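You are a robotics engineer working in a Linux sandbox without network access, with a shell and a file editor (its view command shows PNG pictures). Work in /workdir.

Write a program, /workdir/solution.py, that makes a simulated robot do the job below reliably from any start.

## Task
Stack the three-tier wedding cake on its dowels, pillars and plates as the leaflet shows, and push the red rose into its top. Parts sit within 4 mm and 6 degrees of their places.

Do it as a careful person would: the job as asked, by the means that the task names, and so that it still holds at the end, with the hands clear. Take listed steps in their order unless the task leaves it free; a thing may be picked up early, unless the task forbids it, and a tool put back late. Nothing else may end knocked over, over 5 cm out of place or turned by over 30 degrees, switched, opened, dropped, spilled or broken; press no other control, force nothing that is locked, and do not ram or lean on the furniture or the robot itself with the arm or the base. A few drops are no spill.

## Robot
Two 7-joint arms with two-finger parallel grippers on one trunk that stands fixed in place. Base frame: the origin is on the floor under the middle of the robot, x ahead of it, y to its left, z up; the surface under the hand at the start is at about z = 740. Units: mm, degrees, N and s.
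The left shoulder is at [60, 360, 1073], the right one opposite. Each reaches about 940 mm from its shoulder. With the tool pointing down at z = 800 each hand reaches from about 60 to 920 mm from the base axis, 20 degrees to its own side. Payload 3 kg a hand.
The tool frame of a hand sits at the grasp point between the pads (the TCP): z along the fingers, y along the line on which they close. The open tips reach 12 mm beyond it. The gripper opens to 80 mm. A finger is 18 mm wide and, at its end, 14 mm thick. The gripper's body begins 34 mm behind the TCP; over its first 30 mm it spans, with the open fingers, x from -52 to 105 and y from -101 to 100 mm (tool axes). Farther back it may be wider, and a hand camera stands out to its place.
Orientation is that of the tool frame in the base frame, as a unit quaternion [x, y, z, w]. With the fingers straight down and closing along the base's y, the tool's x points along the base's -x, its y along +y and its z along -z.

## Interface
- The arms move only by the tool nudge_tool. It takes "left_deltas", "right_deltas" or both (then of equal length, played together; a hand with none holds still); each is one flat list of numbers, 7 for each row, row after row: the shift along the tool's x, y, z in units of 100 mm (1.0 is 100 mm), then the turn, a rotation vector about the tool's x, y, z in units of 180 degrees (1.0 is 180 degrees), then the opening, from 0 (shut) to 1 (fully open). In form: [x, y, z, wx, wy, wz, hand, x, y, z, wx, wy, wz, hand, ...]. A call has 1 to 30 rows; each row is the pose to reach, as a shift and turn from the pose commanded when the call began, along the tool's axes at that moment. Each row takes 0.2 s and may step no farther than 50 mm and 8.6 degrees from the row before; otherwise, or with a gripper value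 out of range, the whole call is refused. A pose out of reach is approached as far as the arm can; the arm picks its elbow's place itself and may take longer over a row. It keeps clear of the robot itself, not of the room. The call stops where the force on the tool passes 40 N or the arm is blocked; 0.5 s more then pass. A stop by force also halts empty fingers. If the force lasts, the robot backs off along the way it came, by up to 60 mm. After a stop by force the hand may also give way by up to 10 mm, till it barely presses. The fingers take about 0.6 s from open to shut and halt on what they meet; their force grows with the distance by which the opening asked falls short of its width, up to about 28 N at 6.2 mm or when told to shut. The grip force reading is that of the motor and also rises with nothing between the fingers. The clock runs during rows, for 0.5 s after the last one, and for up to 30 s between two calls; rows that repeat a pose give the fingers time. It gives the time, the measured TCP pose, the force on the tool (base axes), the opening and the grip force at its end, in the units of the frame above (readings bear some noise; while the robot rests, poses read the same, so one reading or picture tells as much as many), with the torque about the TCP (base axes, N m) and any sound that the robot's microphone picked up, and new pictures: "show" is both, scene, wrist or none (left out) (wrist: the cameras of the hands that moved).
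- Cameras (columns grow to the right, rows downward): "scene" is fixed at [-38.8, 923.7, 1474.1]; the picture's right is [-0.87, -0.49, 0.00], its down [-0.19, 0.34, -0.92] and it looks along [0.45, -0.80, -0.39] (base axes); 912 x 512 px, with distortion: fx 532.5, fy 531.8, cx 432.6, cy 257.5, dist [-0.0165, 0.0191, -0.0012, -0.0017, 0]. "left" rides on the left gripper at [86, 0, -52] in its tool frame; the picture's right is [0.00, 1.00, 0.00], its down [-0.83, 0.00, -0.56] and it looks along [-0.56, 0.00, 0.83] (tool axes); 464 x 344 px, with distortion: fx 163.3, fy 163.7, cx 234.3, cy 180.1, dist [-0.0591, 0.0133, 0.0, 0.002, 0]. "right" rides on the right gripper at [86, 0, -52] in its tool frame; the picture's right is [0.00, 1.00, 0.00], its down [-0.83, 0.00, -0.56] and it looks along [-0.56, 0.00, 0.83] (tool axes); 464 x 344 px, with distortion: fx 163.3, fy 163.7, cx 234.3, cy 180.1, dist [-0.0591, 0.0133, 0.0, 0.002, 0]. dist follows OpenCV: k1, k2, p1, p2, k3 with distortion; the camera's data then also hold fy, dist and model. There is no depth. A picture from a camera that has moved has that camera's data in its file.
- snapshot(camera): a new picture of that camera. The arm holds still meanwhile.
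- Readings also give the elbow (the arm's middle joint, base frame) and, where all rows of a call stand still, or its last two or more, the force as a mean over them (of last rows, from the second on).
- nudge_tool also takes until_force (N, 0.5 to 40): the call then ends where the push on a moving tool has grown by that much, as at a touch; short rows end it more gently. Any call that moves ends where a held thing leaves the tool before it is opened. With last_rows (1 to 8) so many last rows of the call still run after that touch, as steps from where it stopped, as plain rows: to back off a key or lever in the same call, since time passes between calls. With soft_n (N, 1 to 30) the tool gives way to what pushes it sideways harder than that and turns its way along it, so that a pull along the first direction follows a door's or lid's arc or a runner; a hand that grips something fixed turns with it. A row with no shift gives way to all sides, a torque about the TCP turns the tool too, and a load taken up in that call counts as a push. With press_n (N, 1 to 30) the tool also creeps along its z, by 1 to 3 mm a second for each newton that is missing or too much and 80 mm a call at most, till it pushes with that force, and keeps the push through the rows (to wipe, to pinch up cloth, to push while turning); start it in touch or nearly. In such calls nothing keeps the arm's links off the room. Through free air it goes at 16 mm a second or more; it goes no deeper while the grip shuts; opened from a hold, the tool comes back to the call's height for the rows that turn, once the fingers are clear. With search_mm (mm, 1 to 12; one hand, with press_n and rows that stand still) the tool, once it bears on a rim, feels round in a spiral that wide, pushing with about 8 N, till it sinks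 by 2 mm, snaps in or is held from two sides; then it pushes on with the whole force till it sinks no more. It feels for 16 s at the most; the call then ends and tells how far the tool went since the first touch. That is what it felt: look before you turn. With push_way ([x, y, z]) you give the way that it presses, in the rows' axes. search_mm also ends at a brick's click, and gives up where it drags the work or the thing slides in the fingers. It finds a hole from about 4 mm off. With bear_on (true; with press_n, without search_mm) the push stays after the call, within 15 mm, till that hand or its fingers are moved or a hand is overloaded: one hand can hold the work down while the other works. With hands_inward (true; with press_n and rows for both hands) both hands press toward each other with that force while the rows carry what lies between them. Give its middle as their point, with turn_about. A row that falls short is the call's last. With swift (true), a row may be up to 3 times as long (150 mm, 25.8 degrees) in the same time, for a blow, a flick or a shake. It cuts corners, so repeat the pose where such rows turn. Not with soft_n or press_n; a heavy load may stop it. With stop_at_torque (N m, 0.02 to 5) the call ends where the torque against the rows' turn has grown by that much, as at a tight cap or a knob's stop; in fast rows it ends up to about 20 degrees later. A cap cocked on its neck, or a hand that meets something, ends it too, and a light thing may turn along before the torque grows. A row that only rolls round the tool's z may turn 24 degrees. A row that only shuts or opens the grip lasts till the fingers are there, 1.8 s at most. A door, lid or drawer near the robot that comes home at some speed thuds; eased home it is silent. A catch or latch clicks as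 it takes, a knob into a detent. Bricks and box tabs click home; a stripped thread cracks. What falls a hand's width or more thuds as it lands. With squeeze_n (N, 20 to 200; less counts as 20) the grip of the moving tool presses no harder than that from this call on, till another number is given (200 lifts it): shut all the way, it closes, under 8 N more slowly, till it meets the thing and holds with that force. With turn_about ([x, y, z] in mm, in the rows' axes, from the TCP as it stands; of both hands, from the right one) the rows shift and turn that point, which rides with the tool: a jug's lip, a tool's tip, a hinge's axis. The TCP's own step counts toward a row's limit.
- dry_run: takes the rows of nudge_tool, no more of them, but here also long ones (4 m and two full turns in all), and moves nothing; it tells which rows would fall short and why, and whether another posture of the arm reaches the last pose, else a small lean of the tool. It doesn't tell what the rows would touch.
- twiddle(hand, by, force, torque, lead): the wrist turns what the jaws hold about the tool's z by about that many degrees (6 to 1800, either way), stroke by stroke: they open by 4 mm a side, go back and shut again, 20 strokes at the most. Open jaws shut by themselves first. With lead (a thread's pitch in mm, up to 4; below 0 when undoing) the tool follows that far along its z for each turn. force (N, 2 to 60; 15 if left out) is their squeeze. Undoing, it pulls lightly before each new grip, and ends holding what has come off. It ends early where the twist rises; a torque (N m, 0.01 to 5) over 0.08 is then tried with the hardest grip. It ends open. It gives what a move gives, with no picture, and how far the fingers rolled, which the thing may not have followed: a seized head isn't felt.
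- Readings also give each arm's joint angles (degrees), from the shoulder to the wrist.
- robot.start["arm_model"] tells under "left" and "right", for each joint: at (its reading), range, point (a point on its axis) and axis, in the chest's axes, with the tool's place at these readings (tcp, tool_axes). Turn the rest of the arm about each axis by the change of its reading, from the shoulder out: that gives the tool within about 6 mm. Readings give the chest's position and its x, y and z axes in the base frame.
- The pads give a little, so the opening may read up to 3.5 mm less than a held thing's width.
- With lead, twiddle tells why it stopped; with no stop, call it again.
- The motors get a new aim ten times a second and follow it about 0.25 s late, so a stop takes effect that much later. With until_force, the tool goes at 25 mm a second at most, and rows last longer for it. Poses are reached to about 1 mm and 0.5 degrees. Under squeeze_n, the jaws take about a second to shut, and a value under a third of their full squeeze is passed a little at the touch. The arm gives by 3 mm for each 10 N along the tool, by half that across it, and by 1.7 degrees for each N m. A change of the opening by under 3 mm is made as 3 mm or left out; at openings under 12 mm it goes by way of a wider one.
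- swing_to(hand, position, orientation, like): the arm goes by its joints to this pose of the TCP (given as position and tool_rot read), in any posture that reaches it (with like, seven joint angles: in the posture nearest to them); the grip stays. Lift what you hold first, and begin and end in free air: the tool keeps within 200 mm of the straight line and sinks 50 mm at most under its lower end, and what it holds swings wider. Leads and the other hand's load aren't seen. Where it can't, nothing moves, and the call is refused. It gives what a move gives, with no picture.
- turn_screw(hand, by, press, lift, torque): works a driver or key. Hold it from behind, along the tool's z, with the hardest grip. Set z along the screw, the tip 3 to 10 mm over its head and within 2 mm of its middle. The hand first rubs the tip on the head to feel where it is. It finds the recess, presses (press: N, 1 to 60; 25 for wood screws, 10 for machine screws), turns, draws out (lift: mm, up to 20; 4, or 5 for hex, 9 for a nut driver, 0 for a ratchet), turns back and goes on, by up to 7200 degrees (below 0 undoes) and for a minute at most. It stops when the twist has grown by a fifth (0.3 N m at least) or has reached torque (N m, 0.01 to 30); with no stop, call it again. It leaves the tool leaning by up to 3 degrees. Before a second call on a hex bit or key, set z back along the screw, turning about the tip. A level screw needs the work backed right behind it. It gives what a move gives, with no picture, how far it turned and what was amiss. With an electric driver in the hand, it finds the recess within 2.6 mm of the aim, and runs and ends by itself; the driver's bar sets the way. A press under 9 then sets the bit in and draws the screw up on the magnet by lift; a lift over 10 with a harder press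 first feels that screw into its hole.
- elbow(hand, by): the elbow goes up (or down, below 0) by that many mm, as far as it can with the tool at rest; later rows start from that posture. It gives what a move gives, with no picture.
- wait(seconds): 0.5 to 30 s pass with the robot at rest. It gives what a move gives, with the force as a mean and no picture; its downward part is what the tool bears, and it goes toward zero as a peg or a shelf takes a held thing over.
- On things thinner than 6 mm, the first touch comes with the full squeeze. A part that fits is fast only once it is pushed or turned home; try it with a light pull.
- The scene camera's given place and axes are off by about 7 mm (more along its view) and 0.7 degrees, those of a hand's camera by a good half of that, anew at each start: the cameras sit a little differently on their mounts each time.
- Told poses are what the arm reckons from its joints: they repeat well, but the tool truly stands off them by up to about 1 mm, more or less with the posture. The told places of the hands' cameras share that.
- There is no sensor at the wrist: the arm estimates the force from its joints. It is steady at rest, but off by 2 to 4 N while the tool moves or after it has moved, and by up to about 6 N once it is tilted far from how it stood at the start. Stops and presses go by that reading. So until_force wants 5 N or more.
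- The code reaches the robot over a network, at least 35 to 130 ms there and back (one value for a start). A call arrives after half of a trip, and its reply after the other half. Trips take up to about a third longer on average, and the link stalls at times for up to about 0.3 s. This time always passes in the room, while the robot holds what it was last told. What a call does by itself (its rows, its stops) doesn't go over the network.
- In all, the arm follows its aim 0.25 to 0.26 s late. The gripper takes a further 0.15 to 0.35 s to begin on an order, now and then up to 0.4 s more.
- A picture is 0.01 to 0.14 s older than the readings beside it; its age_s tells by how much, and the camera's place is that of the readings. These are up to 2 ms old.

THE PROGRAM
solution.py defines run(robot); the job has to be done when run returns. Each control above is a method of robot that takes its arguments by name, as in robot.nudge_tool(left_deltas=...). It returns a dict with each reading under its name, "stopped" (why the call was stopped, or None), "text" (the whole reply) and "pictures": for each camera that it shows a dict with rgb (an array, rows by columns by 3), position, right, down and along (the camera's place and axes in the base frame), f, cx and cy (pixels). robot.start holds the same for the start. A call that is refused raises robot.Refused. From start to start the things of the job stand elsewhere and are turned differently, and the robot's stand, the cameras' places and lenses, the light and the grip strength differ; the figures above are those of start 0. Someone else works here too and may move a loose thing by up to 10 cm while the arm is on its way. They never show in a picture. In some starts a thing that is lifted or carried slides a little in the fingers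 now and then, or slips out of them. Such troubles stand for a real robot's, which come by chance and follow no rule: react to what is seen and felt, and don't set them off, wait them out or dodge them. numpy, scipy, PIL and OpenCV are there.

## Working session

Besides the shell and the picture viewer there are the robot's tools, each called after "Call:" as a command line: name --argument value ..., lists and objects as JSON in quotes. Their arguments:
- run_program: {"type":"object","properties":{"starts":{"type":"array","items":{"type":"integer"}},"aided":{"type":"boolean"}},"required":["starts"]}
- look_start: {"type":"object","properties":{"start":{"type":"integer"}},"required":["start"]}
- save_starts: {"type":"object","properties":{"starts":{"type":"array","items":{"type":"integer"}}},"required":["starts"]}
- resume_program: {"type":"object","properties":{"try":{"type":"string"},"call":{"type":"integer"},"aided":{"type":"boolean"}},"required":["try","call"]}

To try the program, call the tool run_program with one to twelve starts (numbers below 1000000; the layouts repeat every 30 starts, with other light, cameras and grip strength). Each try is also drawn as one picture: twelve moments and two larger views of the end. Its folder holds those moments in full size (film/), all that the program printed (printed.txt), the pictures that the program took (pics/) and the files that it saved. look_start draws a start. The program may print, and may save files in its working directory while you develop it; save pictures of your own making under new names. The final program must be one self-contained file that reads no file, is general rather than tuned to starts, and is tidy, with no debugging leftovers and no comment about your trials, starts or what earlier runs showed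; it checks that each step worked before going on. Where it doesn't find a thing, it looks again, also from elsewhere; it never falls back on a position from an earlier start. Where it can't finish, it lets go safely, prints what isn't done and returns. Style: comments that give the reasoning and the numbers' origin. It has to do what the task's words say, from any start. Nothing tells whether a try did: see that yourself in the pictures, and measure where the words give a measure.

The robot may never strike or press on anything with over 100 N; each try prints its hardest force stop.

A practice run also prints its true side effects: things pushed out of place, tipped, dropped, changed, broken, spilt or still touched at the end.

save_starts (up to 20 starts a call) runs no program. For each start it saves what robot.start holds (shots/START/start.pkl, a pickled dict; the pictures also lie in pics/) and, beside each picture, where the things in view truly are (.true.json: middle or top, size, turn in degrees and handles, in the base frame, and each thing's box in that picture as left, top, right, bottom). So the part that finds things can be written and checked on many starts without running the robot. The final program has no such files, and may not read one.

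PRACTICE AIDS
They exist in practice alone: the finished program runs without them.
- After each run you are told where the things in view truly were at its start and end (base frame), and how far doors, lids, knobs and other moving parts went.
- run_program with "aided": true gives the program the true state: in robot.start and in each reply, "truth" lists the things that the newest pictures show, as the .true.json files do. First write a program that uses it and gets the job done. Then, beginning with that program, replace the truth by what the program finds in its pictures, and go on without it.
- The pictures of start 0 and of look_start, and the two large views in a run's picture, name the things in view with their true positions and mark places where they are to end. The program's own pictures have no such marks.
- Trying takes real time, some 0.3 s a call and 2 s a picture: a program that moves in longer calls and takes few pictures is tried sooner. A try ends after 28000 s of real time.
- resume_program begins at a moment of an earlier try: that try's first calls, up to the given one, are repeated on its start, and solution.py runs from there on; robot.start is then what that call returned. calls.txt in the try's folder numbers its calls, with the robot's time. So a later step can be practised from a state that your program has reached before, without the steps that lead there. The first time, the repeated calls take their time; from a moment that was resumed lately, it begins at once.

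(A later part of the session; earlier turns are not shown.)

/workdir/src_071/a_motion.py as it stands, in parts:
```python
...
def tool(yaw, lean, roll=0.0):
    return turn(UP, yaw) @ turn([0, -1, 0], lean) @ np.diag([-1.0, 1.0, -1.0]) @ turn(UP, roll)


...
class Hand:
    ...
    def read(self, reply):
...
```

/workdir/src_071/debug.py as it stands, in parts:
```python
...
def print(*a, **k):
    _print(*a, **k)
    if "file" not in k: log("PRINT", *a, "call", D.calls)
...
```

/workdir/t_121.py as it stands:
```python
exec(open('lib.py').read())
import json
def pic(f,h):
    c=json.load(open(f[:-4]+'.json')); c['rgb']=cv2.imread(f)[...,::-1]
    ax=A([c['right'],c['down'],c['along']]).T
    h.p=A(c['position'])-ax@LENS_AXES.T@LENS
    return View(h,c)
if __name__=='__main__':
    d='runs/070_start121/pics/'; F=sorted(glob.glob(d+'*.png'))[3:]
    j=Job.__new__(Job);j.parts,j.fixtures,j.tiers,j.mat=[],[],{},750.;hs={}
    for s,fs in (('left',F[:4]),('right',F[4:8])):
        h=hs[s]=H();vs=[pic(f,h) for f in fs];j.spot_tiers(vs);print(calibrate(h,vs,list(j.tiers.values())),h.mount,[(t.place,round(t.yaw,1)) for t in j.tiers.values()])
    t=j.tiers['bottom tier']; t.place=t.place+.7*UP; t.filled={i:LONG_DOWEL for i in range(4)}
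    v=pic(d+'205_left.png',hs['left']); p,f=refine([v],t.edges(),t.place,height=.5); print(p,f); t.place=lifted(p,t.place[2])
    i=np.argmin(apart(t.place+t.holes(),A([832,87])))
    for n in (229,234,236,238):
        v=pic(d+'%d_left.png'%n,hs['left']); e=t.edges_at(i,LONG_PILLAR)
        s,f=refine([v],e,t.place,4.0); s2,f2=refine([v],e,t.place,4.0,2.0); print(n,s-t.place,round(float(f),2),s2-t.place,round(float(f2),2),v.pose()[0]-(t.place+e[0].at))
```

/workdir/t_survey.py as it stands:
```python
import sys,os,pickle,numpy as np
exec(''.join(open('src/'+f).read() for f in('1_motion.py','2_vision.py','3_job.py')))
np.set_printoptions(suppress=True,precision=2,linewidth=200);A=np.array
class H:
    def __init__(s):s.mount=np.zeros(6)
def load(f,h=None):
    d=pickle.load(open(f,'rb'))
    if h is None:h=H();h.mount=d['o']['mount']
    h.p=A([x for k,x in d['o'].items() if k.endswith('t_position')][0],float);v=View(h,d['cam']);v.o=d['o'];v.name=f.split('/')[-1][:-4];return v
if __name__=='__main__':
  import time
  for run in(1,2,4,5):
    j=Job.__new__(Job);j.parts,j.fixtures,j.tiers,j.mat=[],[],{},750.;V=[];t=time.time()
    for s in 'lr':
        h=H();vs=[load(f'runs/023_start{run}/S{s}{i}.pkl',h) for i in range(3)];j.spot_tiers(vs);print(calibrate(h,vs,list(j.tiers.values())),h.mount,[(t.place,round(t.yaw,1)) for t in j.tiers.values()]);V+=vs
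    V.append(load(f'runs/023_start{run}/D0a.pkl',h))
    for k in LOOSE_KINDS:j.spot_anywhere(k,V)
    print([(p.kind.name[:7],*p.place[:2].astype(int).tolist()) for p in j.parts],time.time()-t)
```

```bash
cd /workdir && sed -n 268,525p src/3_job.py
```

```text
        """Finds a tier that has been shoved by up to 110 mm; all that is stacked with it has gone along."""
        views = self.around(self.nearest(tier.place), tier.place)
        place, twist = tier.place, 0.0
        for reach, step, turns in ((110, 2.5, np.arange(-15, 16, 3)), (3, 0.5, np.arange(-2, 2.1, 0.5))):
            places, twists = grid(place, (reach, reach, 0), step), twist + turns
            turned = [[edge._replace(at=turn(UP, by) @ edge.at) for edge in tier.edges()] for by in twists]
            fits = np.mean([[support(view, edges, places) for edges in turned] for view in views], 0)
            best = np.unravel_index(fits.argmax(), fits.shape)
            twist, place = twists[best[0]], places[best[1]]
        if fits.max() < 0.5:
            raise Setback("the %s is not to be found" % tier.kind.name)
        old = tier.place
        for part in self.parts:
            if apart(part.place, old) < tier.kind.radius:
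                part.place, part.yaw = place + turn(UP, twist) @ (part.place - old), part.yaw + twist

    def measure_tier(self, tier, view):
        """Takes a tier's place anew from what stands at its holes, as this posture of the arm sees it."""
        place, fit = refine([view], tier.edges(), tier.place, height=0.5)
        # Two holes at least are in view, and each gives its share of the support.
        if fit * tier.kind.holes.count < 0.8:
            self.let_go()
            self.look_for_tier(tier)
            raise Setback("the %s is no longer where it was" % tier.kind.name)
        tier.place = lifted(place, tier.place[2])

    def centre(self, tier):
        """Where to aim at a tier of the stack.

        One view is good to 1 mm and the fits are as loose, which would add up from storey to storey.
        So the aim goes halfway to the surveyed axis, unless the stack has been shoved since.
        """
        pull = lifted(self.axis - tier.place, 0)
        return tier.place + 0.5 * pull * (np.linalg.norm(pull) < 4) - SAG

    # ------------------------------------------------------------------------ picking and placing

    def merits(self, hand, p, lean, gap):
        """How well the hand can work at p with each of the YAWS: room up to 8 mm, reach and posture."""
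        posts = self.posts()
        beside = posts[apart(posts, p) > posts[:, 3]]
        merits = np.full(len(YAWS), -100.0)
        for i, yaw in enumerate(YAWS):
            R, off = tool(yaw, lean), abs(yaw - hand.natural_yaw(p))
            spare = min(hand.spare_reach(p, R), hand.spare_reach(p + 110 * UP, R))
            if spare > 0 and off < 62:
                room = min(hand.room(p, R, posts), clearance(hand.fingers(p, R, gap), beside))
                merits[i] = min(room, 8) + 0.15 * min(spare - 20, 0) + 0.015 * min(spare - 150, 0) - 0.06 * off
        return merits

    def plan(self, kind, seat, turning=0.01):
        """Which loose part, hand, lean and two yaws bring a part's top to this seat best.

        The lean gives the reach and has to stay, or the part would tip. The yaw may change on the
        way, at a cost of "turning" for each degree.
        """
        if not any(part.kind is kind and part.loose for part in self.parts):
            self.search(kind)
        options, yaw_change = [], abs(YAWS[:, None] - YAWS)
        for hand in self.hands:
            for lean in (30, 25, 35):
                there = self.merits(hand, seat - kind.grip * UP, lean, kind.width + 10)
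                for part in self.parts:
                    if part.kind is kind and part.loose:
                        here = self.merits(hand, part.place - kind.grip * UP, lean, min(kind.width + 14, 80))[:, None]
                        merit = np.minimum(here, there) + 0.3 * np.maximum(here, there) - turning * yaw_change
                        best = np.unravel_index(merit.argmax(), merit.shape)
                        options.append((merit[best] - 0.1 * abs(lean - 30), part, hand, lean, *YAWS[list(best)]))
        if not options:
            raise Setback("no %s is to be seen standing on the table" % kind.name)
        merit, *choice = max(options, key=lambda option: option[0])
        if merit < -6:
            raise GiveUp("no hand has the reach and the room for a %s" % kind.name)
        return choice

    def inspect(self, hand, part, lean, yaw):
        """Measures a part from just above, last thing before it is taken.

        A dowel's foot gives its distance; for the other parts a view from the side has to.
        """
        kind, views = part.kind, []
        above = part.place + (55 + 0.5 * kind.radius) * UP
        if kind.edges[-1].shape != "foot":
            sides = [self.within_reach(hand, above + 35 * UP + 75 * side * heading(yaw + 90) + 15 * heading(yaw),
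                                       tool(yaw - 20 * side, lean - 15)) for side in (hand.sign, -hand.sign)]
            views.append(self.look(hand, *min(sides, key=lambda pose: pose[0][2])))
        views.append(self.look(hand, above, tool(yaw, lean)))
        place, fit = refine(views, kind.edges, part.place, 8.0)
        if fit < 0.8 * kind.least or apart(place, part.place) > 7:
            self.look_for(part)
            raise Setback("the %s is no longer where it was" % kind.name)
        part.place = place

    def pick(self, hand, part, lean, yaw):
        kind = part.kind
        self.park(self.other(hand))
        hand.opening = min(kind.width + 14, 80.0)
        self.inspect(hand, part, lean, yaw)
        hand.move(part.place + (TIP + 5) * UP)
        hand.settle()
        # A last look before the fingers go down among the parts. So close, the edges show less well.
        if refine([self.snap(hand)], kind.edges, part.place, 3.0)[1] < 0.6 * kind.least:
            hand.shift(100 * UP)
            self.look_for(part)
            raise Setback("the %s is no longer where it was" % kind.name)
        if not self.lower(hand, part.place[2] - kind.grip):
            # The camera hangs lowest and cannot see under itself; the next attempt avoids that spot.
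            lowest = min(BODY @ hand.R.T + hand.p, key=lambda point: point[2])
            self.fixtures.append((*(hand.p + hand.R @ LENS)[:2], lowest[2], 30))
            hand.shift(60 * UP)
            raise Setback("the hand met something on the way down to the %s" % kind.name)
        hand.load, hand.grip, self.way_back = part, kind.grip, lambda: self.put_back(hand, yaw)
        if kind is TOP_TIER:
            # Cake dents from 7 N on, a squash of 16 mm for this tier, and on something soft the jaws may
            # swing 8 mm past their mark and take a while to come back. A squash of 5 mm carries it.
            for _ in range(4):
                hand.set_opening(kind.width - 5)
        else:
            hand.set_opening(0)
        if not hand.holds():
            raise Setback("the fingers closed on nothing")
        hand.shift(30 * UP, step=10)

    def carry(self, hand, entry, R):
        """Brings the load to hover over the entry."""
        kind = hand.load.kind
        self.travel(hand, entry + (kind.length + HOVER) * UP, R)
        hand.settle()
        if not hand.holds():
            raise Setback("the %s slipped out" % kind.name)

    def measure_grip(self, hand, view, edges):
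        """Notes if these edges show that the load has slid down in the fingers; returns their support."""
        grips = np.arange(-TIP, hand.grip + 5, 0.5)
        fits = support(view, edges, view.tcp + grips[:, None] * UP, 2.0, 0.6)
        # The picture is good to 4 mm, and the grip as it was taken to 2 mm.
        if grips[fits.argmax()] < hand.grip - 4:
            hand.grip = grips[fits.argmax()]
        return fits.max()

    def lower(self, hand, z):
        """Down to z unless something pushes back. The force reading drifts, so one stop is no proof."""
        p, R = lifted(hand.aim[0], z), hand.aim[1]
        for _ in range(2):
            if not hand.attempt(p, R, step=5, until_force=7):
                return True
            if hand.load and not hand.holds():
                break
        return hand.p[2] - z < 2

    def feel_down(self, hand, z):
        """Down to z in steps of 3 mm, as long as the hand follows.

        The arm gives by 0.6 mm for each N, so its lag shows a touch far sooner than the force reading
        does, and one step too many presses with less than dents the cake. The cake gives by 1.8 mm for
        each N, though, so a part that misses its hole goes down by 6 to 9 mm before the lag shows.
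        """
        lags = [0.0, hand.p[2] - hand.aim[0][2]]
        while hand.aim[0][2] > z + 0.1:
            stopped = hand.attempt(hand.aim[0] - min(3, hand.aim[0][2] - z) * UP, step=1.5, hold=2)
            lags.append(hand.p[2] - hand.aim[0][2])
            # In free air the lag scatters by 0.35 mm.
            if stopped or lags[-1] - np.median(lags[:-1]) > 1.3:
                return False
        return True

    def straighten(self, hand):
        """A dowel that has met the cake may have swung between the fingers, which shows from the side."""
        kind = hand.load.kind
        # Those that are in stick out by 0.4 of their length at most; above them it shows by itself.
        hand.shift(0.4 * kind.length * UP)
        p, R = hand.aim
        drops, swings = np.linspace(25, kind.length - hand.grip - 10, 5), np.arange(-15, 15.1, 0.5)
        view, pivots = self.watch(self.other(hand), p - drops.mean() * UP), grid(p, (2, 2, 0), 0.5)
        swung = [[flanks("wood", 1, kind.radius, (-5, 5), turn(R[:, 1], swing) @ UP * -drop) for drop in drops]
                 for swing in swings]
        fits = [support(view, edges, pivots, 0.0, 0.6).max() for edges in swung]
        if max(fits) > 0.35:
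            hand.move(p, turn(R[:, 1], -swings[np.argmax(fits)]) @ R)

    def feel_in(self, hand, entry, depth=14.0):
        """Feels the load's underside in at the entry, deeper than the cake could give under it."""
        kind, yaw, start = hand.load.kind, bearing(hand.aim[1][:, 2]), hand.aim[0][2]
        for along, across in FEEL:
            hand.move(lifted(entry + along * heading(yaw) + across * heading(yaw + 90), start), step=10)
            hand.settle()
            if self.feel_down(hand, entry[2] + kind.length - hand.grip - depth) or not hand.holds():
                return
            # If the cake has not given by 4 mm at least, the part has slid down in the fingers.
            hand.grip = min(hand.grip, entry[2] + kind.length - hand.p[2] - 4)
            start = entry[2] + kind.length - hand.grip + 5
            hand.move(lifted(hand.aim[0], start))
            if kind in (LONG_DOWEL, SHORT_DOWEL):
                self.straighten(hand)
            elif kind is ROSE:
                entry = self.sight_stem(hand)
        raise Setback("the %s does not go in" % kind.name)

    def seat(self, hand, seat, short=2.0):
        """Lowers the load's top to the seat and lets go.

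        The fits are loose, so the last millimetres ("short") can be left to the part's own weight. A
        part that binds or has slipped out on the way in is pressed home.
        """
        part = hand.load
        home = hand.holds() and self.lower(hand, seat[2] - hand.grip + short)
        if not home:
            # Held a little askew, a part binds. Between slack fingers it rights itself and slides on.
            hand.set_opening(part.kind.width + 3)
        part.place, part.loose = seat, False
        self.release(hand)
        if not home:
            self.press_home(hand, part)

    def release(self, hand):
        """Opens and rises to where the camera sees the whole part."""
        kind = hand.load.kind
        hand.load = self.way_back = None
        hand.set_opening(kind.width + 10)
        hand.attempt(hand.aim[0] + (hand.grip + 50 + 0.5 * kind.radius) * UP, step=20)

    def press_home(self, hand, part):
        """Shut fingers come down to where the part's top belongs, so they touch it only if it stands proud."""
        above, opening = hand.aim[0], hand.opening
        hand.set_opening(0)
        self.lower(hand, part.place[2] + TIP + 0.5)
        hand.attempt(above, step=20)
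        hand.set_opening(opening)

    def put_back(self, hand, yaw):
        """Returns the load to where it was taken; if it is lost, looks for it."""
        part, lost_at, held = hand.load, hand.p, hand.holds()
        if held:
            R = turn(UP, yaw - bearing(hand.aim[1][:, 2])) @ hand.aim[1]
            self.travel(hand, part.place + (RACK + TIP) * UP, R)
            hand.settle()
            self.lower(hand, part.place[2] - hand.grip + 1)
        self.release(hand)
        if not held:
            self.look_for(part, lost_at)

    def confirm(self, hand, part, edges, place, least, within=4.0):
        """Checks that a part is at its seat; if not, presses it home and looks again, also from the sides."""
        def shows(view, within):
            seen, fit = refine([view], edges, place, within)
            return fit > least and apart(seen, place) < within

        view, (p, R) = self.snap(hand), hand.aim
        if shows(view, within):
            return view
        self.press_home(hand, part)
        yaw = bearing(R[:, 2])
        sides = [self.within_reach(hand, p + 50 * side * heading(yaw + 90), tool(yaw - 15 * side, 30))
                 for side in (1, -1)]
        views = [self.snap(hand)] + [self.look(hand, *pose) for pose in sides]
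        # From so flat an angle, 2 mm of error in the seat's height look like 3 mm of distance.
        views = [view for view in views if shows(view, within + 3)]
        # A part that has toppled along the line of sight still looks upright from that one side.
```

```bash
cd /workdir && cat src/2_vision.py
```

```text
# -------------------------------------------------------------------------------------- pictures

# The camera's axes on the gripper, and the outline of a black finger pad as it shows to the camera
# at full opening, both in tool axes.
LENS_AXES = turn([0, -1, 0], 34.21) @ turn(UP, 90)
PAD = np.array([[-9.5, 44.0, -4.6], [-9.5, 48.8, -4.6], [9.5, 48.8, -4.6], [9.5, 48.8, 9.1], [9.5, 44.0, 9.1]])


class View:
    """A hand camera's picture, freed of distortion and enlarged so that its middle keeps its detail."""

    FOCAL, SIZE = 230.0, (720, 560)

    def __init__(self, hand, shot):
        self.hand = hand
        self.axes = np.array([shot["right"], shot["down"], shot["along"]], float).T
        self.tcp, self.tool = hand.p, self.axes @ LENS_AXES.T
        self.middle = np.array(self.SIZE) / 2
        lens = np.array([[shot["f"], 0, shot["cx"]], [0, shot["fy"], shot["cy"]], [0, 0, 1]])
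        ideal = np.array([[self.FOCAL, 0, self.middle[0]], [0, self.FOCAL, self.middle[1]], [0, 0, 1]])
        maps = cv2.initUndistortRectifyMap(lens, np.array(shot["dist"], float), None, ideal, self.SIZE, cv2.CV_32FC1)
        rgb = cv2.remap(shot["rgb"].astype(np.float32), *maps, cv2.INTER_CUBIC, borderValue=[np.nan] * 3)
        rgb = cv2.GaussianBlur(np.maximum(rgb, 0), (0, 0), 0.8)
        self.grey = np.nan_to_num(rgb.mean(2))
        # Steps in the logarithms of the colours depend neither on the light's strength nor on its cast.
        # "wood" sets the dowels off from the blue mat, from white icing and from the paler table.
        r, g, b = np.moveaxis(np.log(rgb + 15), 2, 0).copy()
        self.layers = {"white": (r + g + 2 * b) / 4, "wood": r - b - 0.5 * g, "warm": r - b, "red": r - g}

    def pose(self, mount=None):
        mount = self.hand.mount if mount is None else mount
        place = self.tcp + self.tool @ LENS + self.axes @ mount[:3]
        return place, self.axes @ Rotation.from_rotvec(np.radians(mount[3:])).as_matrix()

    def project(self, points, mount=None):
        place, axes = self.pose(mount)
        local = (points - place) @ axes
        return local[..., :2] * (self.FOCAL / np.maximum(local[..., 2:], 1)) + self.middle

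    def at_height(self, pixels, z):
        place, axes = self.pose()
        rays = np.c_[(pixels - self.middle) / self.FOCAL, np.ones(len(pixels))] @ axes.T
        far = (z - place[2]) / rays[:, 2:]
        return (place + rays * far)[far[:, 0] > 0]

    def sample(self, layer, x, y, z):
        """The layer's values at points given in the camera's axes; NaN outside the picture."""
        scale = self.FOCAL / np.maximum(z, 1)
        columns, rows = x * scale + self.SIZE[0] / 2, y * scale + self.SIZE[1] / 2
        return cv2.remap(self.layers[layer], columns, rows, cv2.INTER_LINEAR, borderValue=np.nan)

    def dots(self):
        """Middles of the small dark spots in even, bright surroundings: the holes in the icing."""
        grey = self.grey
        around = cv2.morphologyEx(grey, cv2.MORPH_CLOSE, cv2.getStructuringElement(cv2.MORPH_ELLIPSE, (45, 45)))
        _, labels, boxes, _ = cv2.connectedComponentsWithStats((grey < 0.55 * around).astype(np.uint8))
        found = []
        for label, (x, y, w, h, area) in enumerate(boxes):
            if not (8 < area < 1500 and 6 <= x < self.SIZE[0] - w - 6 and 6 <= y < self.SIZE[1] - h - 6):
                continue
            box = np.s_[y - 6:y + h + 6, x - 6:x + w + 6]
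            away = cv2.distanceTransform((labels[box] != label).astype(np.uint8), cv2.DIST_L2, 3)
            icing = grey[box][(away > 3) & (away < 6)]
            if icing.std() < 0.08 * icing.mean() and grey[box][away == 0].min() < 0.4 * np.median(icing):
                # The weights are capped so that a hole's lit wall counts as much as its black depth.
                weight = np.clip(0.9 - grey[box] / np.median(icing), 0, 0.55) * (away <= 3)
                found.append([np.average(axis, weights=weight) for axis in np.mgrid[box][::-1]])
        return np.array(found).reshape(-1, 2)


# All the parts are round and stand upright, so each is known by a few edges: level circles, the two
# flanks of a cylinder and the near side of its foot. Across an edge the layer rises inward (sign 1)
# or falls (sign -1). Drops count down from the part's top, and "at" is the offset from its axis.
Edge = namedtuple("Edge", "shape layer sign radius drops at weight")
SQUAT = 0.65


def rim(layer, sign, radius, drop=0.0, at=np.zeros(3), weight=1.0):
    return Edge("rim", layer, sign, radius, np.array([drop]), at, weight)


def bore(radius, drop=0.0, at=np.zeros(3)):
    """The mouth of a hole in something white. Its dark begins 0.9 mm down the chamfer."""
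    return rim("white", -1, radius, drop + 0.9, at)


def flanks(layer, sign, radius, drops, at=np.zeros(3), weight=1.0):
    return Edge("flanks", layer, sign, radius, np.linspace(*drops, 12), at, weight)


def foot(layer, sign, radius, drop, at=np.zeros(3), weight=1.0):
    return Edge("foot", layer, sign, radius, np.array([drop]), at, weight)


def brim(layer, sign, radius):
    """The near side of a cylinder's top, as it shows to a camera that is level with it."""
    return Edge("brim", layer, sign, radius, np.zeros(1), np.zeros(3), 1.0)


def ball(layer, sign, radius, drop):
    """The outline of a ball that is only SQUAT times as high as it is wide."""
    return Edge("ball", layer, sign, radius, np.array([drop]), np.zeros(3), 1.0)


def support(view, edges, places, blur=2.0, strong=0.25):
    """How well the picture shows these edges with the part's top at each of the places, up to 1.

    The layer is compared blur mm inside and outside each edge; a step of "strong" counts nearly in
    full. Opposite points must agree, so that the border of something bigger counts for little.
    """
    if len(places) > 2000:
        return np.concatenate([support(view, edges, half, blur, strong) for half in np.array_split(places, 2)])
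    place, axes = view.pose()

    def local(vectors):
        """In the camera's axes, with the three coordinates first."""
        return (vectors @ axes).T.astype(np.float32, order="C")

    total, tops, up = 0.0, local(places - place)[:, None], local(UP)[:, None, None]
    for edge in edges:
        axis = tops + local(edge.at - edge.drops[:, None] * UP)[..., None]
        pixel = np.linalg.norm(axis, axis=0) / view.FOCAL
        span = np.minimum(np.maximum(blur, 1.7 * pixel), 0.9 * float(edge.radius))
        radius, ahead = float(edge.radius), 0
        sight = axis[:, :1]
        level = sight - up * (up * sight).sum(0)
        far = np.maximum(np.linalg.norm(level, axis=0), 1.0)
        out = np.cross(level, up, axis=0) / far
        if edge.shape == "rim":
            count = 8 if radius < 20 else 20
            out = local(ring(2 * count, 1, 0)[:count])[..., None]
        elif edge.shape == "flanks":
            # The flanks lie across the line of sight, and a little wider than the radius from close by.
            radius = radius / np.sqrt(1 - np.minimum(radius / far, 0.7) ** 2)
        elif edge.shape in ("foot", "brim"):
            angles = np.radians(np.float32([[8], [24], [40], [56]])) * (1 if edge.shape == "foot" else 0.6)
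            out, ahead = out * np.sin(angles), -level / far * np.cos(angles)
        else:
            sight = sight / np.linalg.norm(sight, axis=0)
            height = np.sqrt(SQUAT ** 2 + (1 - SQUAT ** 2) * (up * sight).sum(0) ** 2)
            angles = np.linspace(0, np.pi, 16, endpoint=False, dtype=np.float32)[:, None]
            out = out * np.cos(angles) + height * np.cross(out, sight, axis=0) * np.sin(angles)
        steps = []
        for way in (ahead + out, ahead - out):
            points, outward = axis + radius * way, span * (up if edge.shape == "brim" else way)
            steps.append(view.sample(edge.layer, *points - outward) - view.sample(edge.layer, *points + outward))
        a, b = np.tanh(np.nan_to_num(steps) * (edge.sign / strong))
        total = total + edge.weight * ((a + b) / 2 - abs(a - b) / 4).mean(0)
    return total / sum(edge.weight for edge in edges)


def grid(middle, halves, step):
    axes = [step * np.arange(-round(half / step), round(half / step) + 1) for half in halves]
    return np.stack(np.meshgrid(*axes, indexing="ij"), -1).reshape(-1, len(halves)) + middle


def refine(views, edges, near, within=6.0, height=0.0):
    """The best place within so many mm, also up and down by "height", and its support in the last view."""
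    best = np.array(near, float)
    for half, step, blur, strong in ((within, 1.0, 2.0, 0.25), (2.0, 0.5, 0.0, 0.6), (0.45, 0.15, 0.0, 0.6)):
        places = grid(best, (half, half, min(half, height)), step)
        best = places[np.argmax(sum(support(view, edges, places, blur, strong) for view in views))]
    return best, support(views[-1], edges, best[None])[0]


def hole_pattern(view, holes, z):
    """Middle and turn of a tier whose top is at z, if three of its holes show; else None."""
    points = view.at_height(view.dots(), z)
    half = np.pi / holes.count
    for a, b in permutations(points, 2):
        if abs(apart(a, b) - 2 * holes.ring * np.sin(half)) < 6:
            middle = (a + b) / 2 + holes.ring * np.cos(half) * heading(bearing(b - a) + 90)
            yaw = bearing(a - middle)
            if sum(apart(points, middle + at).min() < 6 for at in ring(holes.count, holes.ring, yaw)) >= 3:
                return middle, yaw
    return None


def darkness(grey, outlines):
    """How much darker the picture is just inside each of these open outlines than just outside."""
    total = 0
    for a, b in zip(outlines.swapaxes(0, 1), outlines.swapaxes(0, 1)[1:]):
        length = np.linalg.norm(b - a, axis=1, keepdims=True)
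        out = (b - a)[:, ::-1] * [-1, 1] / length
        out *= 1.2 * np.sign((out * (a - outlines.mean(1))).sum(1, keepdims=True))
        along = np.linspace(a, b, 8, axis=1)[:, 1:-1]
        outside, inside = (map_coordinates(grey, (along + step[:, None]).T[::-1], order=1) for step in (out, -out))
        total += np.sqrt(length[:, 0]) * (outside - inside).mean(0)
    return total


def pad_marks(views):
    """The middles of the two pads, and the pixels at which they show. Averaging the views blurs all else.

    Both pads are first sought together, over all shifts of the camera up to 18 mm, and then each by itself.
    """
    grey, view = np.log(20 + np.mean([view.grey for view in views], 0)), views[0]
    pads = view.tcp + np.array([PAD, PAD * [1, -1, 1]]) @ view.tool.T
    shifts = grid(0, (18, 18, 18), 1.0)
    outlines = view.project(pads[:, None] + shifts[:, None])
    best = np.argmax(sum(darkness(grey, outline) for outline in outlines))
    nudges = grid(0, (3, 3), 0.1)
    marks = [view.project(pad.mean(0) + shifts[best]) + nudges[np.argmax(darkness(grey, outline + nudges[:, None]))]
             for pad, outline in zip(pads, outlines[:, best])]
    return pads.mean(1), np.array(marks)


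def calibrate(hand, views, tiers):
    """Fits the camera's seat on its mount, and the tiers' places, to the pads and holes in the views.

    The told seat is off by some 4 mm and 0.4 degrees, which is more than a dowel's hole forgives.
    The pads tie the camera to the fingers, and the holes, seen from several sides, tie it to the
    table. Returns whether enough holes were seen and all agree.
    """
    def holes(poses):
        return np.vstack([pose[:3] + ring(tier.kind.holes.count, tier.kind.holes.ring, pose[3])
                          for tier, pose in zip(tiers, poses.reshape(-1, 4))])

    def errors(x):
        places = holes(x[6:])
        pixels = [view.project(places[i], x[:6]) - dot for view, i, dot in seen]
        pixels += list(views[0].project(pads, x[:6]) - marks)
        # Each term is divided by its likely size; a dot's middle is good to 0.3 pixels.
        return np.r_[np.ravel(pixels) / 0.3, x[:3] / [2.5, 2.5, 5], x[3:6] / 0.4, (x[6:] - guess) / 30]

    guess = np.ravel([[*tier.place, tier.yaw] for tier in tiers])
    x = np.r_[hand.mount, guess]
    dots, (pads, marks) = [view.dots() for view in views], pad_marks(views)
    # A dot counts as a hole within so many pixels. None does at first, so the pads alone make a start.
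    for within in (0, 26, 4):
        seen = [(view, i, dot) for view, some in zip(views, dots) for i, pixel in enumerate(view.project(holes(x[6:])))
                for dot in some if np.linalg.norm(dot - pixel) < within]
        fit = least_squares(errors, x, loss="soft_l1")
        x, hand.mount = fit.x, fit.x[:6]
    for tier, pose in zip(tiers, x[6:].reshape(-1, 4)):
        tier.place, tier.yaw = pose[:3], pose[3]
    return len(seen) >= 7 and np.abs(fit.fun[:2 * len(seen) + 4]).mean() < 1.5
```

```bash
cd /workdir && cat src/1_motion.py; cat t_131.py; cat build.sh; cat lg.sh; ls
```

```text
"""Stacks the three-tier wedding cake as the leaflet shows and pushes the rose into its top.

The hand cameras first survey the table and calibrate themselves on the holes in the tiers. Each
part is then looked at from two sides, carried over the stack and felt into its place, and a picture
confirms that it stands there. The middle tier is too wide for a gripper and too soft to be pressed,
so both hands lift it by its board. Units are mm, degrees and N, in the base frame.
"""
from collections import namedtuple
from itertools import permutations

import cv2
import numpy as np
from scipy.ndimage import map_coordinates
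from scipy.optimize import least_squares
from scipy.spatial.transform import Rotation

UP = np.array([0.0, 0.0, 1.0])


class Setback(Exception):
    """Something went wrong that a new attempt at the same step may put right."""


class GiveUp(Exception):
    """Going on would only do damage."""


# ------------------------------------------------------------------------------------- geometry

def turn(axis, degrees):
    return Rotation.from_rotvec(np.radians(degrees) * np.asarray(axis, float)).as_matrix()


def heading(degrees):
    return np.array([np.cos(np.radians(degrees)), np.sin(np.radians(degrees)), 0.0])


def bearing(v):
    return np.degrees(np.arctan2(v[1], v[0]))


def wrap(degrees, period=360.0):
    return (degrees + period / 2) % period - period / 2


def apart(a, b):
    """Distance as seen from above."""
    return np.hypot(a[..., 0] - b[0], a[..., 1] - b[1])


def lifted(p, z):
    return np.array([p[0], p[1], z], float)


def ring(count, radius, yaw):
    return np.array([radius * heading(yaw + 360 * i / count) for i in range(count)])


def tool(yaw, lean, roll=0.0):
    """Fingers pointing down, tipped forward by lean towards yaw. Unrolled, the camera is behind them."""
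    return turn(UP, yaw) @ turn([0, -1, 0], lean) @ np.diag([-1.0, 1.0, -1.0]) @ turn(UP, roll)


def angle_between(a, b):
    return np.degrees(Rotation.from_matrix(a.T @ b).magnitude())


def between(a, b, count):
    """Even steps from pose a (left out) to pose b."""
    spin = Rotation.from_matrix(a[1].T @ b[1]).as_rotvec()
    return [(a[0] + s * (b[0] - a[0]), a[1] @ Rotation.from_rotvec(s * spin).as_matrix())
            for s in np.arange(1, count + 1) / count]


def block(*spans):
    """Points on the faces of a box, at most 12 mm apart so that no dowel fits between them."""
    axes = [np.linspace(a, b, 2 + int(abs(b - a) / 12)) for a, b in spans]
    points = np.stack(np.meshgrid(*axes, indexing="ij"), -1).reshape(-1, 3)
    return points[((points == points.min(0)) | (points == points.max(0))).any(1)]


def clearance(points, posts):
    """Least distance from points to upright cylinders, given as x, y, top and radius."""
    posts = np.reshape(posts, (-1, 4))
    beside = np.hypot(points[:, :1] - posts[:, 0], points[:, 1:2] - posts[:, 1]) - posts[:, 3]
    above = points[:, 2:] - posts[:, 2]
    inside = np.minimum(np.maximum(beside, above), 0)
    return (np.hypot(np.maximum(beside, 0), np.maximum(above, 0)) + inside).min(initial=1000)


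# ------------------------------------------------------------------------------------------ arms

# The camera's place on the gripper and the gripper's shape, in tool axes: palm, flange and camera.
LENS = np.array([86.0, 0.0, -52.0])
BODY = np.vstack([block((-20, 20), (-101, 101), (-82, -34)),
                  block((-52, 52), (-52, 52), (-160, -85))[::2],
                  block((-52, 20), (-52, 52), (-85, -46))[::2],
                  block((-10, 12), (-30, 30), (-25, 0)) @ turn([0, -1, 0], 34).T + LENS])
# The farthest that the wrist gets from the shoulder, a little short of the stretched arm.
REACH = 712.0
# How far the fingers' lowest edge lies under the TCP at a lean of 30 degrees: 12 cos + 9 sin.
# A part may slide down in the fingers until its top is at that edge, and still be held.
TIP = 15.0


class Hand:
    def __init__(self, robot, side):
        self.robot, self.side = robot, side
        self.sign = 1 if side == "left" else -1
        self.shoulder = np.array([60.0, 360.0 * self.sign, 1073.0])
        self.opening = 80.0
        self.mount = np.zeros(6)  # the camera's shift and turn on its mount, in its own axes
        self.load, self.grip = None, 0.0  # the part between the fingers, and its top's height over the TCP
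        self.read(robot.start)
        self.aim = self.p, self.R  # the commanded pose, from which rows count

    def read(self, reply):
        self.p = np.array(reply[self.side + "_position"], float)
        self.R = Rotation.from_quat(reply[self.side + "_tool_rot"]).as_matrix()
        self.gap = reply[self.side + "_finger_gap"]
        self.squeeze = reply[self.side + "_grasp_force"]

    def rows(self, poses):
        p0, R0 = self.aim
        rows = [[*R0.T @ (p - p0) / 100, *Rotation.from_matrix(R0.T @ R).as_rotvec() / np.pi, self.opening / 80]
                for p, R in poses]
        return np.ravel(rows).tolist()

    def attempt(self, p, R=None, **options):
        """Moves in a straight line; returns why the arm stopped short, or None."""
        return play({self: [(p, self.aim[1] if R is None else R)]}, **options)

    def move(self, p, R=None, **options):
        go({self: [(p, self.aim[1] if R is None else R)]}, **options)

    def shift(self, by, **options):
        self.move(self.aim[0] + by, **options)

    def settle(self):
        """In free air, takes out what the arm stands off its aim."""
        p, R = self.aim
        if np.linalg.norm(self.p - p) > 0.5 or angle_between(self.R, R) > 0.3:
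            self.aim = self.p, self.R
            self.move(p, R)

    def set_opening(self, mm):
        self.opening = min(mm, 80.0)
        self.attempt(self.aim[0], hold=3)

    def holds(self):
        """Empty fingers read 0.1 N, unless they have shut on each other; a light grip reads unsteadily."""
        for _ in range(3):
            if self.squeeze > 0.4:
                return self.gap > 0.5 * self.load.kind.width
            self.read(self.robot.wait(seconds=0.5))
        return False

    def roll(self, degrees):
        """Rows that only roll may be 24 degrees long, and a half turn needs its direction given."""
        p, R = self.aim
        count = int(np.ceil(abs(degrees) / 22.5))
        for part in np.array_split(np.arange(1, count + 1), int(np.ceil(count / 4))):
            if send({self: [(p, R @ turn(UP, degrees * i / count)) for i in part]}):
                raise Setback("the %s wrist does not turn that far" % self.side)

    def natural_yaw(self, p):
        return bearing(p - self.shoulder)

    def wrist(self, p, R):
        """By the arm's model the last joint is 207 mm behind the TCP and the wrist 88 mm off its axis."""
        z = R[:, 2]
        flange = p - 207 * z
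        back = self.shoulder - flange
        back -= (back @ z) * z
        return flange + 88 * back / np.linalg.norm(back)

    def spare_reach(self, p, R):
        return REACH - np.linalg.norm(self.wrist(p, R) - self.shoulder)

    def drawn_in(self, p, R):
        """This pose, moved on the level towards the shoulder until the arm reaches it."""
        while self.spare_reach(p, R) < 0 and apart(p, self.shoulder) > 400:
            p = p - 5 * heading(self.natural_yaw(p))
        return p, R

    def fingers(self, p, R, gap):
        """Points on the fingers, which bow outward towards the palm."""
        pieces = [block((-9, 9), (s * (gap / 2 + inner), s * (gap / 2 + outer)), z) for s in (-1, 1)
                  for inner, outer, z in ((0, 14, (-8, 12)), (8, 24, (-18, -8)), (14, 36, (-34, -18)))]
        return np.vstack(pieces) @ R.T + p

    def room(self, p, R, posts):
        """Clearance of the gripper's body, the wrist and the forearm, the last two as balls of 65 mm."""
        wrist = self.wrist(p, R)
        across = np.cross(R[:, 2], wrist - p)
        arm = [wrist + d * across / np.linalg.norm(across) for d in (-50, 0, 50)]
        arm += [wrist + s * (self.shoulder + 250 * UP - wrist) for s in (0.1, 0.2, 0.3)]
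        return min(clearance(BODY @ R.T + p, posts), clearance(np.array(arm), posts) - 65)

    def room_to_pass(self, p, R, posts):
        """Clearance of all that moves with the hand: body, fingers and its load at the lowest."""
        points = [self.fingers(p, R, max(self.gap, self.opening))]
        if self.load:
            underside = p - (self.load.kind.length + TIP) * UP
            points += [underside + ring(12, share * self.load.kind.radius, 0) for share in (0.5, 1)]
        return min(self.room(p, R, posts), clearance(np.vstack(points), posts))


def send(paths, **options):
    """One call of nudge_tool; returns why it ended short of its last row, or None."""
    rows = {hand.side + "_deltas": hand.rows(path) for hand, path in paths.items()}
    robot = next(iter(paths)).robot
    reply = robot.nudge_tool(**rows, **options)
    stopped = reply["stopped"]
    if stopped and "left the tool" in stopped:
        # Such a call ends as the part begins to slip, when the fingers still read as if they held it.
        reply = robot.wait(seconds=1.5)
    for hand, path in paths.items():
        hand.read(reply)
        hand.aim = path[-1]
        # A row out of reach ends the call without a stop; contact alone bends the arm by less.
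        if np.linalg.norm(hand.p - hand.aim[0]) > 6 or angle_between(hand.R, hand.aim[1]) > 2.5:
            stopped = stopped or "the %s arm fell short" % hand.side
    if stopped:
        for hand in paths:
            hand.aim = hand.p, hand.R
    return stopped


def play(routes, step=45.0, hold=1, **options):
    """Takes one or both hands through their poses in step, in rows of that many mm and 7.5 degrees."""
    paths = {hand: [hand.aim] for hand in routes}
    for ends in zip(*routes.values()):
        legs = [(path[-1], end) for path, end in zip(paths.values(), ends)]
        count = max(max(np.linalg.norm(b[0] - a[0]) / step, angle_between(a[1], b[1]) / 7.5) for a, b in legs)
        for path, (a, b) in zip(paths.values(), legs):
            if count > 1e-3:
                path += between(a, b, int(np.ceil(count - 1e-3)))
            # The arm follows a row late, so it rests at each pose lest it cut the corner.
            path += [b] * hold
    for first in range(1, len(path), 30):
        stopped = send({hand: path[first:first + 30] for hand, path in paths.items()}, **options)
        if stopped:
            return stopped
    return None


def go(routes, **options):
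    stopped = play(routes, **options)
    if stopped:
        raise Setback(stopped)


exec(open('lib.py').read())
import json
v=load(glob.glob('runs/072_start131/v001*')[0]); TOLD=v.tool.T@(A(pickle.load(open(glob.glob('runs/072_start131/v001*')[0],'rb'))['cam']['position'])-v.tcp)
def pic(f,h):
    c=json.load(open(f[:-4]+'.json')); c['rgb']=cv2.imread(f)[...,::-1]
    ax=A([c['right'],c['down'],c['along']]).T
    h.p=A(c['position'])-ax@LENS_AXES.T@TOLD
    return View(h,c)
if __name__=='__main__':
    d='runs/071_start131/pics/'; F=sorted(glob.glob(d+'*.png'))[3:]
    j=Job.__new__(Job);j.parts,j.fixtures,j.tiers,j.mat=[],[],{},750.;hs={}
    for s,fs in (('left',F[:4]),('right',F[4:8])):
        h=hs[s]=H();vs=[pic(f,h) for f in fs];j.spot_tiers(vs);print(calibrate(h,vs,list(j.tiers.values())),h.mount,[t.place for t in j.tiers.values()])
    mat=np.mean([t.place[2]+.7-t.kind.top for t in j.tiers.values()]); print('mat',mat)
    P=lambda n:pic(d+'%d_left.png'%n,hs['left'])
    for m in (mat,750.):
      for a,b,c,k,xy in ((511,513,516,SHORT_PILLAR,(630,110)),(525,527,529,SHORT_PILLAR,(630,110)),(538,540,543,SHORT_PILLAR,(630,110)),(654,656,None,SMALL_PLATE,(860,375)),(664,666,669,SMALL_PLATE,(860,375))):
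        t=A([*xy,m+k.top]); p,f=refine([P(a),P(b)],k.edges,t,8.); p2,f2=refine([P(a),P(b)],k.edges,t,8.,1.5)
        s='%.1f %s inspect %s %.2f  free %s %.2f'%(m,a,p-t,f,p2-t,f2)
        if c:
            q,g=refine([P(c)],k.edges,p,3.); q2,g2=refine([P(c)],k.edges,p,3.,1.5); s+='  last %s %.2f free %s %.2f'%(q-p,g,q2-p,g2)
        print(s)
#!/bin/bash
# build.sh            -> final program;  build.sh dev [extra.py] -> with harness
cd /workdir; cat src/1_motion.py src/2_vision.py src/3_job.py > solution.py
if [ "$1" = dev ]; then cat src/debug.py $2 >> solution.py; fi
python3 -m py_compile solution.py && wc -l solution.py
#!/bin/bash
grep -v '^[0-9]* spot' runs/$1*/log.txt | sed 's/np.float64//g; s/array//g; s/ T\[bottom.*//; s/ cake / /; s/separator //; s/the force on the tool changed by as much as was asked;[a-z ]*/FORCE /; s/; the commanded pose is now the//'"; s/'play', //; s/'attempt', //; s/stopped in //" | cut -c1-190
__pycache__
build.sh
cal_new.pkl
cal_old.pkl
e_top.py
e_top2.py
fake.py
final_051.py
final_070.py
final_071.py
hang_data.py
hang_fits.pkl
hang_rows.pkl
kinds.py
lg.sh
lib.py
m106.png
m108.png
mh.png
mk.sh
mont.py
old
pe.py
pics
runs
shots
sim.py
solution.py
src
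src_036
src_046
src_051
src_070
src_071
st.sh
start0
t1.py
t2.py
t3.py
t4.py
t5.py
t6.py
t7.py
t8.py
t9.py
t_121.py
t_121b.py
t_131.py
t_cal.py
t_fork.py
t_fork2.py
t_hang.py
t_hang2.py
t_hang3.py
t_hang4.py
t_hang5.py
t_moved.py
t_pad.py
t_prof.py
t_r.py
t_r2.py
t_ref.py
t_s.py
t_survey.py
v
x1.py
x10.py
x11.py
x12.py
x13.py
x14.py
x15.py
x2.py
x3.py
x4.py
x5.py
x6.py
x7.py
x8.py
x9.py
xs.py
z580.png
```

```bash
cd /workdir && cat lib.py t_cal.py; ls runs | tail -45; ls runs/071_start131 | head; sed -n 1,30p runs/071_start131/calls.txt | cut -c1-200
```

```text
exec(open('t_survey.py').read().split("if __name__")[0])
import glob
def L(run,n): return load(glob.glob(f'runs/{run}*/v{n:03d}*')[0])
def overlay(v,circles,k=3,crop=None,half=110):
    im=cv2.cvtColor((255*(v.grey/255).clip(0,1)**.8).astype(np.uint8),cv2.COLOR_GRAY2BGR)
    c=v.project(A(crop if crop is not None else circles[0][0],float)).astype(int);o=(c-half).clip(0,A(v.SIZE)-2*half)
    im=cv2.resize(im[o[1]:o[1]+2*half,o[0]:o[0]+2*half],None,fx=k,fy=k,interpolation=cv2.INTER_CUBIC)
    for p,r in circles:
        for u in v.project(A(p,float)+ring(36 if r>8 else 12,r,0)): cv2.circle(im,tuple(((u-o+.5)*k).astype(int).tolist()),1,(0,0,255),-1)
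    return im[::-1,::-1].copy()
exec(open('t_121.py').read().split("if __name__")[0])
from multiprocessing import Pool
import time
def one(d):
    F=sorted(glob.glob(d+'/pics/*.png'))[3:11]
    if [f.split('_')[-1] for f in F]!=['left.png']*4+['right.png']*4: return None
    j=Job.__new__(Job);j.parts,j.fixtures,j.tiers,j.mat=[],[],{},750.;out=[]
    for s,fs in (('left',F[:4]),('right',F[4:8])):
        h=H();vs=[pic(f,h) for f in fs];j.spot_tiers(vs);t=time.time()
        ok=calibrate(h,vs,list(j.tiers.values()))
        out.append([ok,*h.mount,*(j.tiers['bottom tier'].place-[795,50,841.3]),*(j.tiers['middle tier'].place-[700,320,843.3] if 'middle tier' in j.tiers else [np.nan]*3),time.time()-t])
    return out
if __name__=='__main__':
    ds={d.split('_')[-1]:d for d in sorted(glob.glob('runs/0[3-9]*')) if open(d+'/calls.txt').readline().startswith('1 ') and len(glob.glob(d+'/pics/*.png'))>30}
    cv2.setNumThreads(1)
    with Pool(4) as p: R=p.map(one,list(ds.values()))
    N=[n for n,r in zip(ds,R) if r]; R=A([r for r in R if r],float); print(len(N))
    pickle.dump((N,R),open(sys.argv[1],'wb'))
    for s in (0,1):
        print('ok',R[:,s,0].sum(),'time',R[:,s,-1].mean()); 
        for nm,f in (('mean',np.nanmean),('std',np.nanstd),('min',np.nanmin),('max',np.nanmax)): print('  ',nm,f(R[:,s,1:-1],0))
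    for n,r in zip(N,R):
        if np.nanmax(abs(r[:,7:13]))>2 or not r[:,0].all(): print(n,r[0,:-1],r[1,:-1])
056_start106
057_start109
058_start109
059_start109
060_start109
061_start109
062_start106
063_start106
064_start106
065_start106
065_start107
065_start108
065_start109
066_start106
067_start17
067_start22
067_start3
067_start40
068_start40
069_start106
070_start112
070_start113
070_start114
070_start115
070_start116
070_start117
070_start118
070_start119
070_start120
070_start121
070_start122
070_start123
071_start124
071_start125
071_start126
071_start127
071_start128
071_start129
071_start130
071_start131
071_start132
071_start133
071_start134
071_start135
072_start131
calls.txt
film
film.png
pics
printed.txt
solution.py
1 2.2 s nudge_tool
2 4.2 s nudge_tool
3 5.2 s elbow
4 7.6 s nudge_tool
5 7.7 s snapshot
6 9.6 s nudge_tool
7 9.7 s snapshot
8 12.2 s nudge_tool
9 12.3 s snapshot
10 16.2 s nudge_tool
11 16.3 s snapshot
12 21.7 s nudge_tool
13 22.6 s elbow
14 25.0 s nudge_tool
15 25.1 s snapshot
16 27.0 s nudge_tool
17 27.1 s snapshot
18 29.6 s nudge_tool
19 29.7 s snapshot
20 33.5 s nudge_tool
21 33.6 s snapshot
22 44.7 s nudge_tool
23 49.0 s nudge_tool
24 49.1 s snapshot
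25 50.1 s nudge_tool
26 51.1 s nudge_tool
27 51.2 s snapshot
28 53.3 s nudge_tool
29 55.1 s nudge_tool
30 56.5 s nudge_tool
```

```bash
cd /workdir && cat t_survey.py | head -40; python3 - <<'E'
import pickle,numpy as np
np.set_printoptions(precision=2,suppress=True,linewidth=150)
N,R=pickle.load(open('cal_new.pkl','rb'))
print(len(N))
# z errors: bottom idx 9, middle idx 12
L=R[:,0,[9,12]];Rr=R[:,1,[9,12]]
for nm,a in (('left',L),('right',Rr),('avg',(L+Rr)/2)):
    print(nm,np.nanmean(a,0),np.nanstd(a,0),np.nanmin(a,0),np.nanmax(a,0))
for nm,a in (('left',L),('right',Rr),('avg',(L+Rr)/2)):
    m=np.nanmean(a,1);print(nm,'mat',m.mean(),m.std(),m.min(),m.max())
L=R[:,0,[7,8,10,11]];Rr=R[:,1,[7,8,10,11]]
for nm,a in (('left',L),('right',Rr),('avg',(L+Rr)/2)):
    print(nm,'xy',np.nanmean(a,0),np.nanstd(a,0))
E
```

```text
import sys,os,pickle,numpy as np
exec(''.join(open('src/'+f).read() for f in('1_motion.py','2_vision.py','3_job.py')))
np.set_printoptions(suppress=True,precision=2,linewidth=200);A=np.array
class H:
    def __init__(s):s.mount=np.zeros(6)
def load(f,h=None):
    d=pickle.load(open(f,'rb'))
    if h is None:h=H();h.mount=d['o']['mount']
    h.p=A([x for k,x in d['o'].items() if k.endswith('t_position')][0],float);v=View(h,d['cam']);v.o=d['o'];v.name=f.split('/')[-1][:-4];return v
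if __name__=='__main__':
  import time
  for run in(1,2,4,5):
    j=Job.__new__(Job);j.parts,j.fixtures,j.tiers,j.mat=[],[],{},750.;V=[];t=time.time()
    for s in 'lr':
        h=H();vs=[load(f'runs/023_start{run}/S{s}{i}.pkl',h) for i in range(3)];j.spot_tiers(vs);print(calibrate(h,vs,list(j.tiers.values())),h.mount,[(t.place,round(t.yaw,1)) for t in j.tiers.values()]);V+=vs
    V.append(load(f'runs/023_start{run}/D0a.pkl',h))
    for k in LOOSE_KINDS:j.spot_anywhere(k,V)
    print([(p.kind.name[:7],*p.place[:2].astype(int).tolist()) for p in j.parts],time.time()-t)
79
left [-0.3  -0.01] [0.49 0.39] [-1.79 -1.2 ] [1.52 1.3 ]
right [-0.44 -0.39] [0.51 0.64] [-2.19 -1.61] [0.84 0.84]
avg [-0.37 -0.2 ] [0.41 0.43] [-1.69 -1.07] [0.93 0.76]
left mat -0.15688421753339418 0.40141173316812395 -1.491629434219874 1.410997920411944
right mat -0.4106467080407058 0.5241567972146751 -1.9001160079611736 0.6760069218209424
avg mat -0.28376546278705 0.3802029051412539 -1.3586272969006359 0.8211061126400807
left xy [-0.25 -0.18 -0.31 -0.25] [0.66 0.76 0.64 0.74]
right xy [-0.29 -0.88  0.03 -0.81] [0.57 0.57 0.69 0.94]
avg xy [-0.27 -0.53 -0.14 -0.53] [0.46 0.57 0.56 0.72]
```

```bash
cd /workdir && python3 - <<'E'
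exec(open('lib.py').read())
import json
seen=set()
for f in sorted(glob.glob('runs/*/v001*'))+sorted(glob.glob('runs/*/v006*')):
    try:
        d=pickle.load(open(f,'rb'));v=load(f)
        side=[k for k in d['o'] if k.endswith('t_position')][0]
        key=(f.split('/')[1].split('_')[1],side)
        if key in seen: continue
        seen.add(key)
        if len(seen)%5==0: print(f,side,v.tool.T@(A(d['cam']['position'])-v.tcp))
    except Exception as e: print(f,e)
print(len(seen))
E
ls shots | wc -l; ls shots | tr '\n' ' '; cat runs/071_start131/pics/$(ls runs/071_start131/pics | grep json | sed -n 5p)
```

```text
runs/031_start11/v001_tour.pkl left_position [ 86.28   0.82 -51.18]
runs/036_start14/v001_tour.pkl left_position [ 86.63  -0.87 -51.12]
runs/036_start19/v001_tour.pkl left_position [ 87.12   0.33 -51.48]
runs/041_start24/v001_tour.pkl left_position [ 85.61   0.01 -51.08]
runs/042_start29/v001_tour.pkl left_position [ 87.32  -0.41 -51.4 ]
runs/043_start34/v001_tour.pkl left_position [ 86.99  -0.63 -51.57]
runs/046_start39/v001_tour.pkl left_position [ 86.85  -0.92 -51.18]
runs/046_start44/v001_tour.pkl left_position [ 86.67  -0.8  -51.26]
runs/046_start49/v001_tour.pkl left_position [ 85.82   0.09 -51.45]
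runs/048_start54/v001_tour.pkl left_position [ 86.26   0.83 -51.13]
runs/050_start58/v001_tour.pkl left_position [ 86.47   0.66 -51.27]
runs/050_start63/v001_tour.pkl left_position [ 87.32   0.14 -51.44]
runs/067_start3/v001_tour.pkl left_position [ 86.13  -0.18 -51.13]
runs/031_start12/v006_tour.pkl right_position [ 86.89   0.34 -51.17]
runs/036_start17/v006_tour.pkl right_position [ 86.85   0.06 -51.26]
runs/036_start22/v006_tour.pkl right_position [ 86.72   0.25 -50.96]
runs/041_start27/v006_tour.pkl right_position [ 86.57  -0.51 -51.  ]
runs/042_start32/v006_tour.pkl right_position [ 86.88   0.06 -51.2 ]
runs/043_start37/v006_tour.pkl right_position [ 86.77  -0.56 -50.98]
runs/046_start42/v006_tour.pkl right_position [ 86.11   0.16 -51.18]
runs/046_start47/v006_tour.pkl right_position [ 86.12   0.04 -51.11]
runs/048_start52/v006_tour.pkl right_position [ 86.44  -0.91 -51.27]
runs/050_start58/v006_tour.pkl right_position [ 85.84  -0.42 -51.14]
runs/050_start63/v006_tour.pkl right_position [ 86.55   0.37 -51.54]
runs/067_start3/v006_tour.pkl right_position [ 86.84   0.28 -50.85]
126
30
0 1 10 11 12 13 14 15 16 17 18 19 2 20 21 22 23 24 25 26 27 28 29 3 4 5 6 7 8 9 {"position": [620.0, 258.9, 1013.3], "right": [0.1682, 0.9857, 0.0007], "down": [0.8848, -0.1512, 0.4408], "along": [0.4346, -0.0735, -0.8976], "f": 163.3, "cx": 234.3, "cy": 180.1, "fy": 163.7, "dist": [-0.0591, 0.0133, 0.0, 0.002, 0], "model": "radial", "age_s": 0.023}
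```

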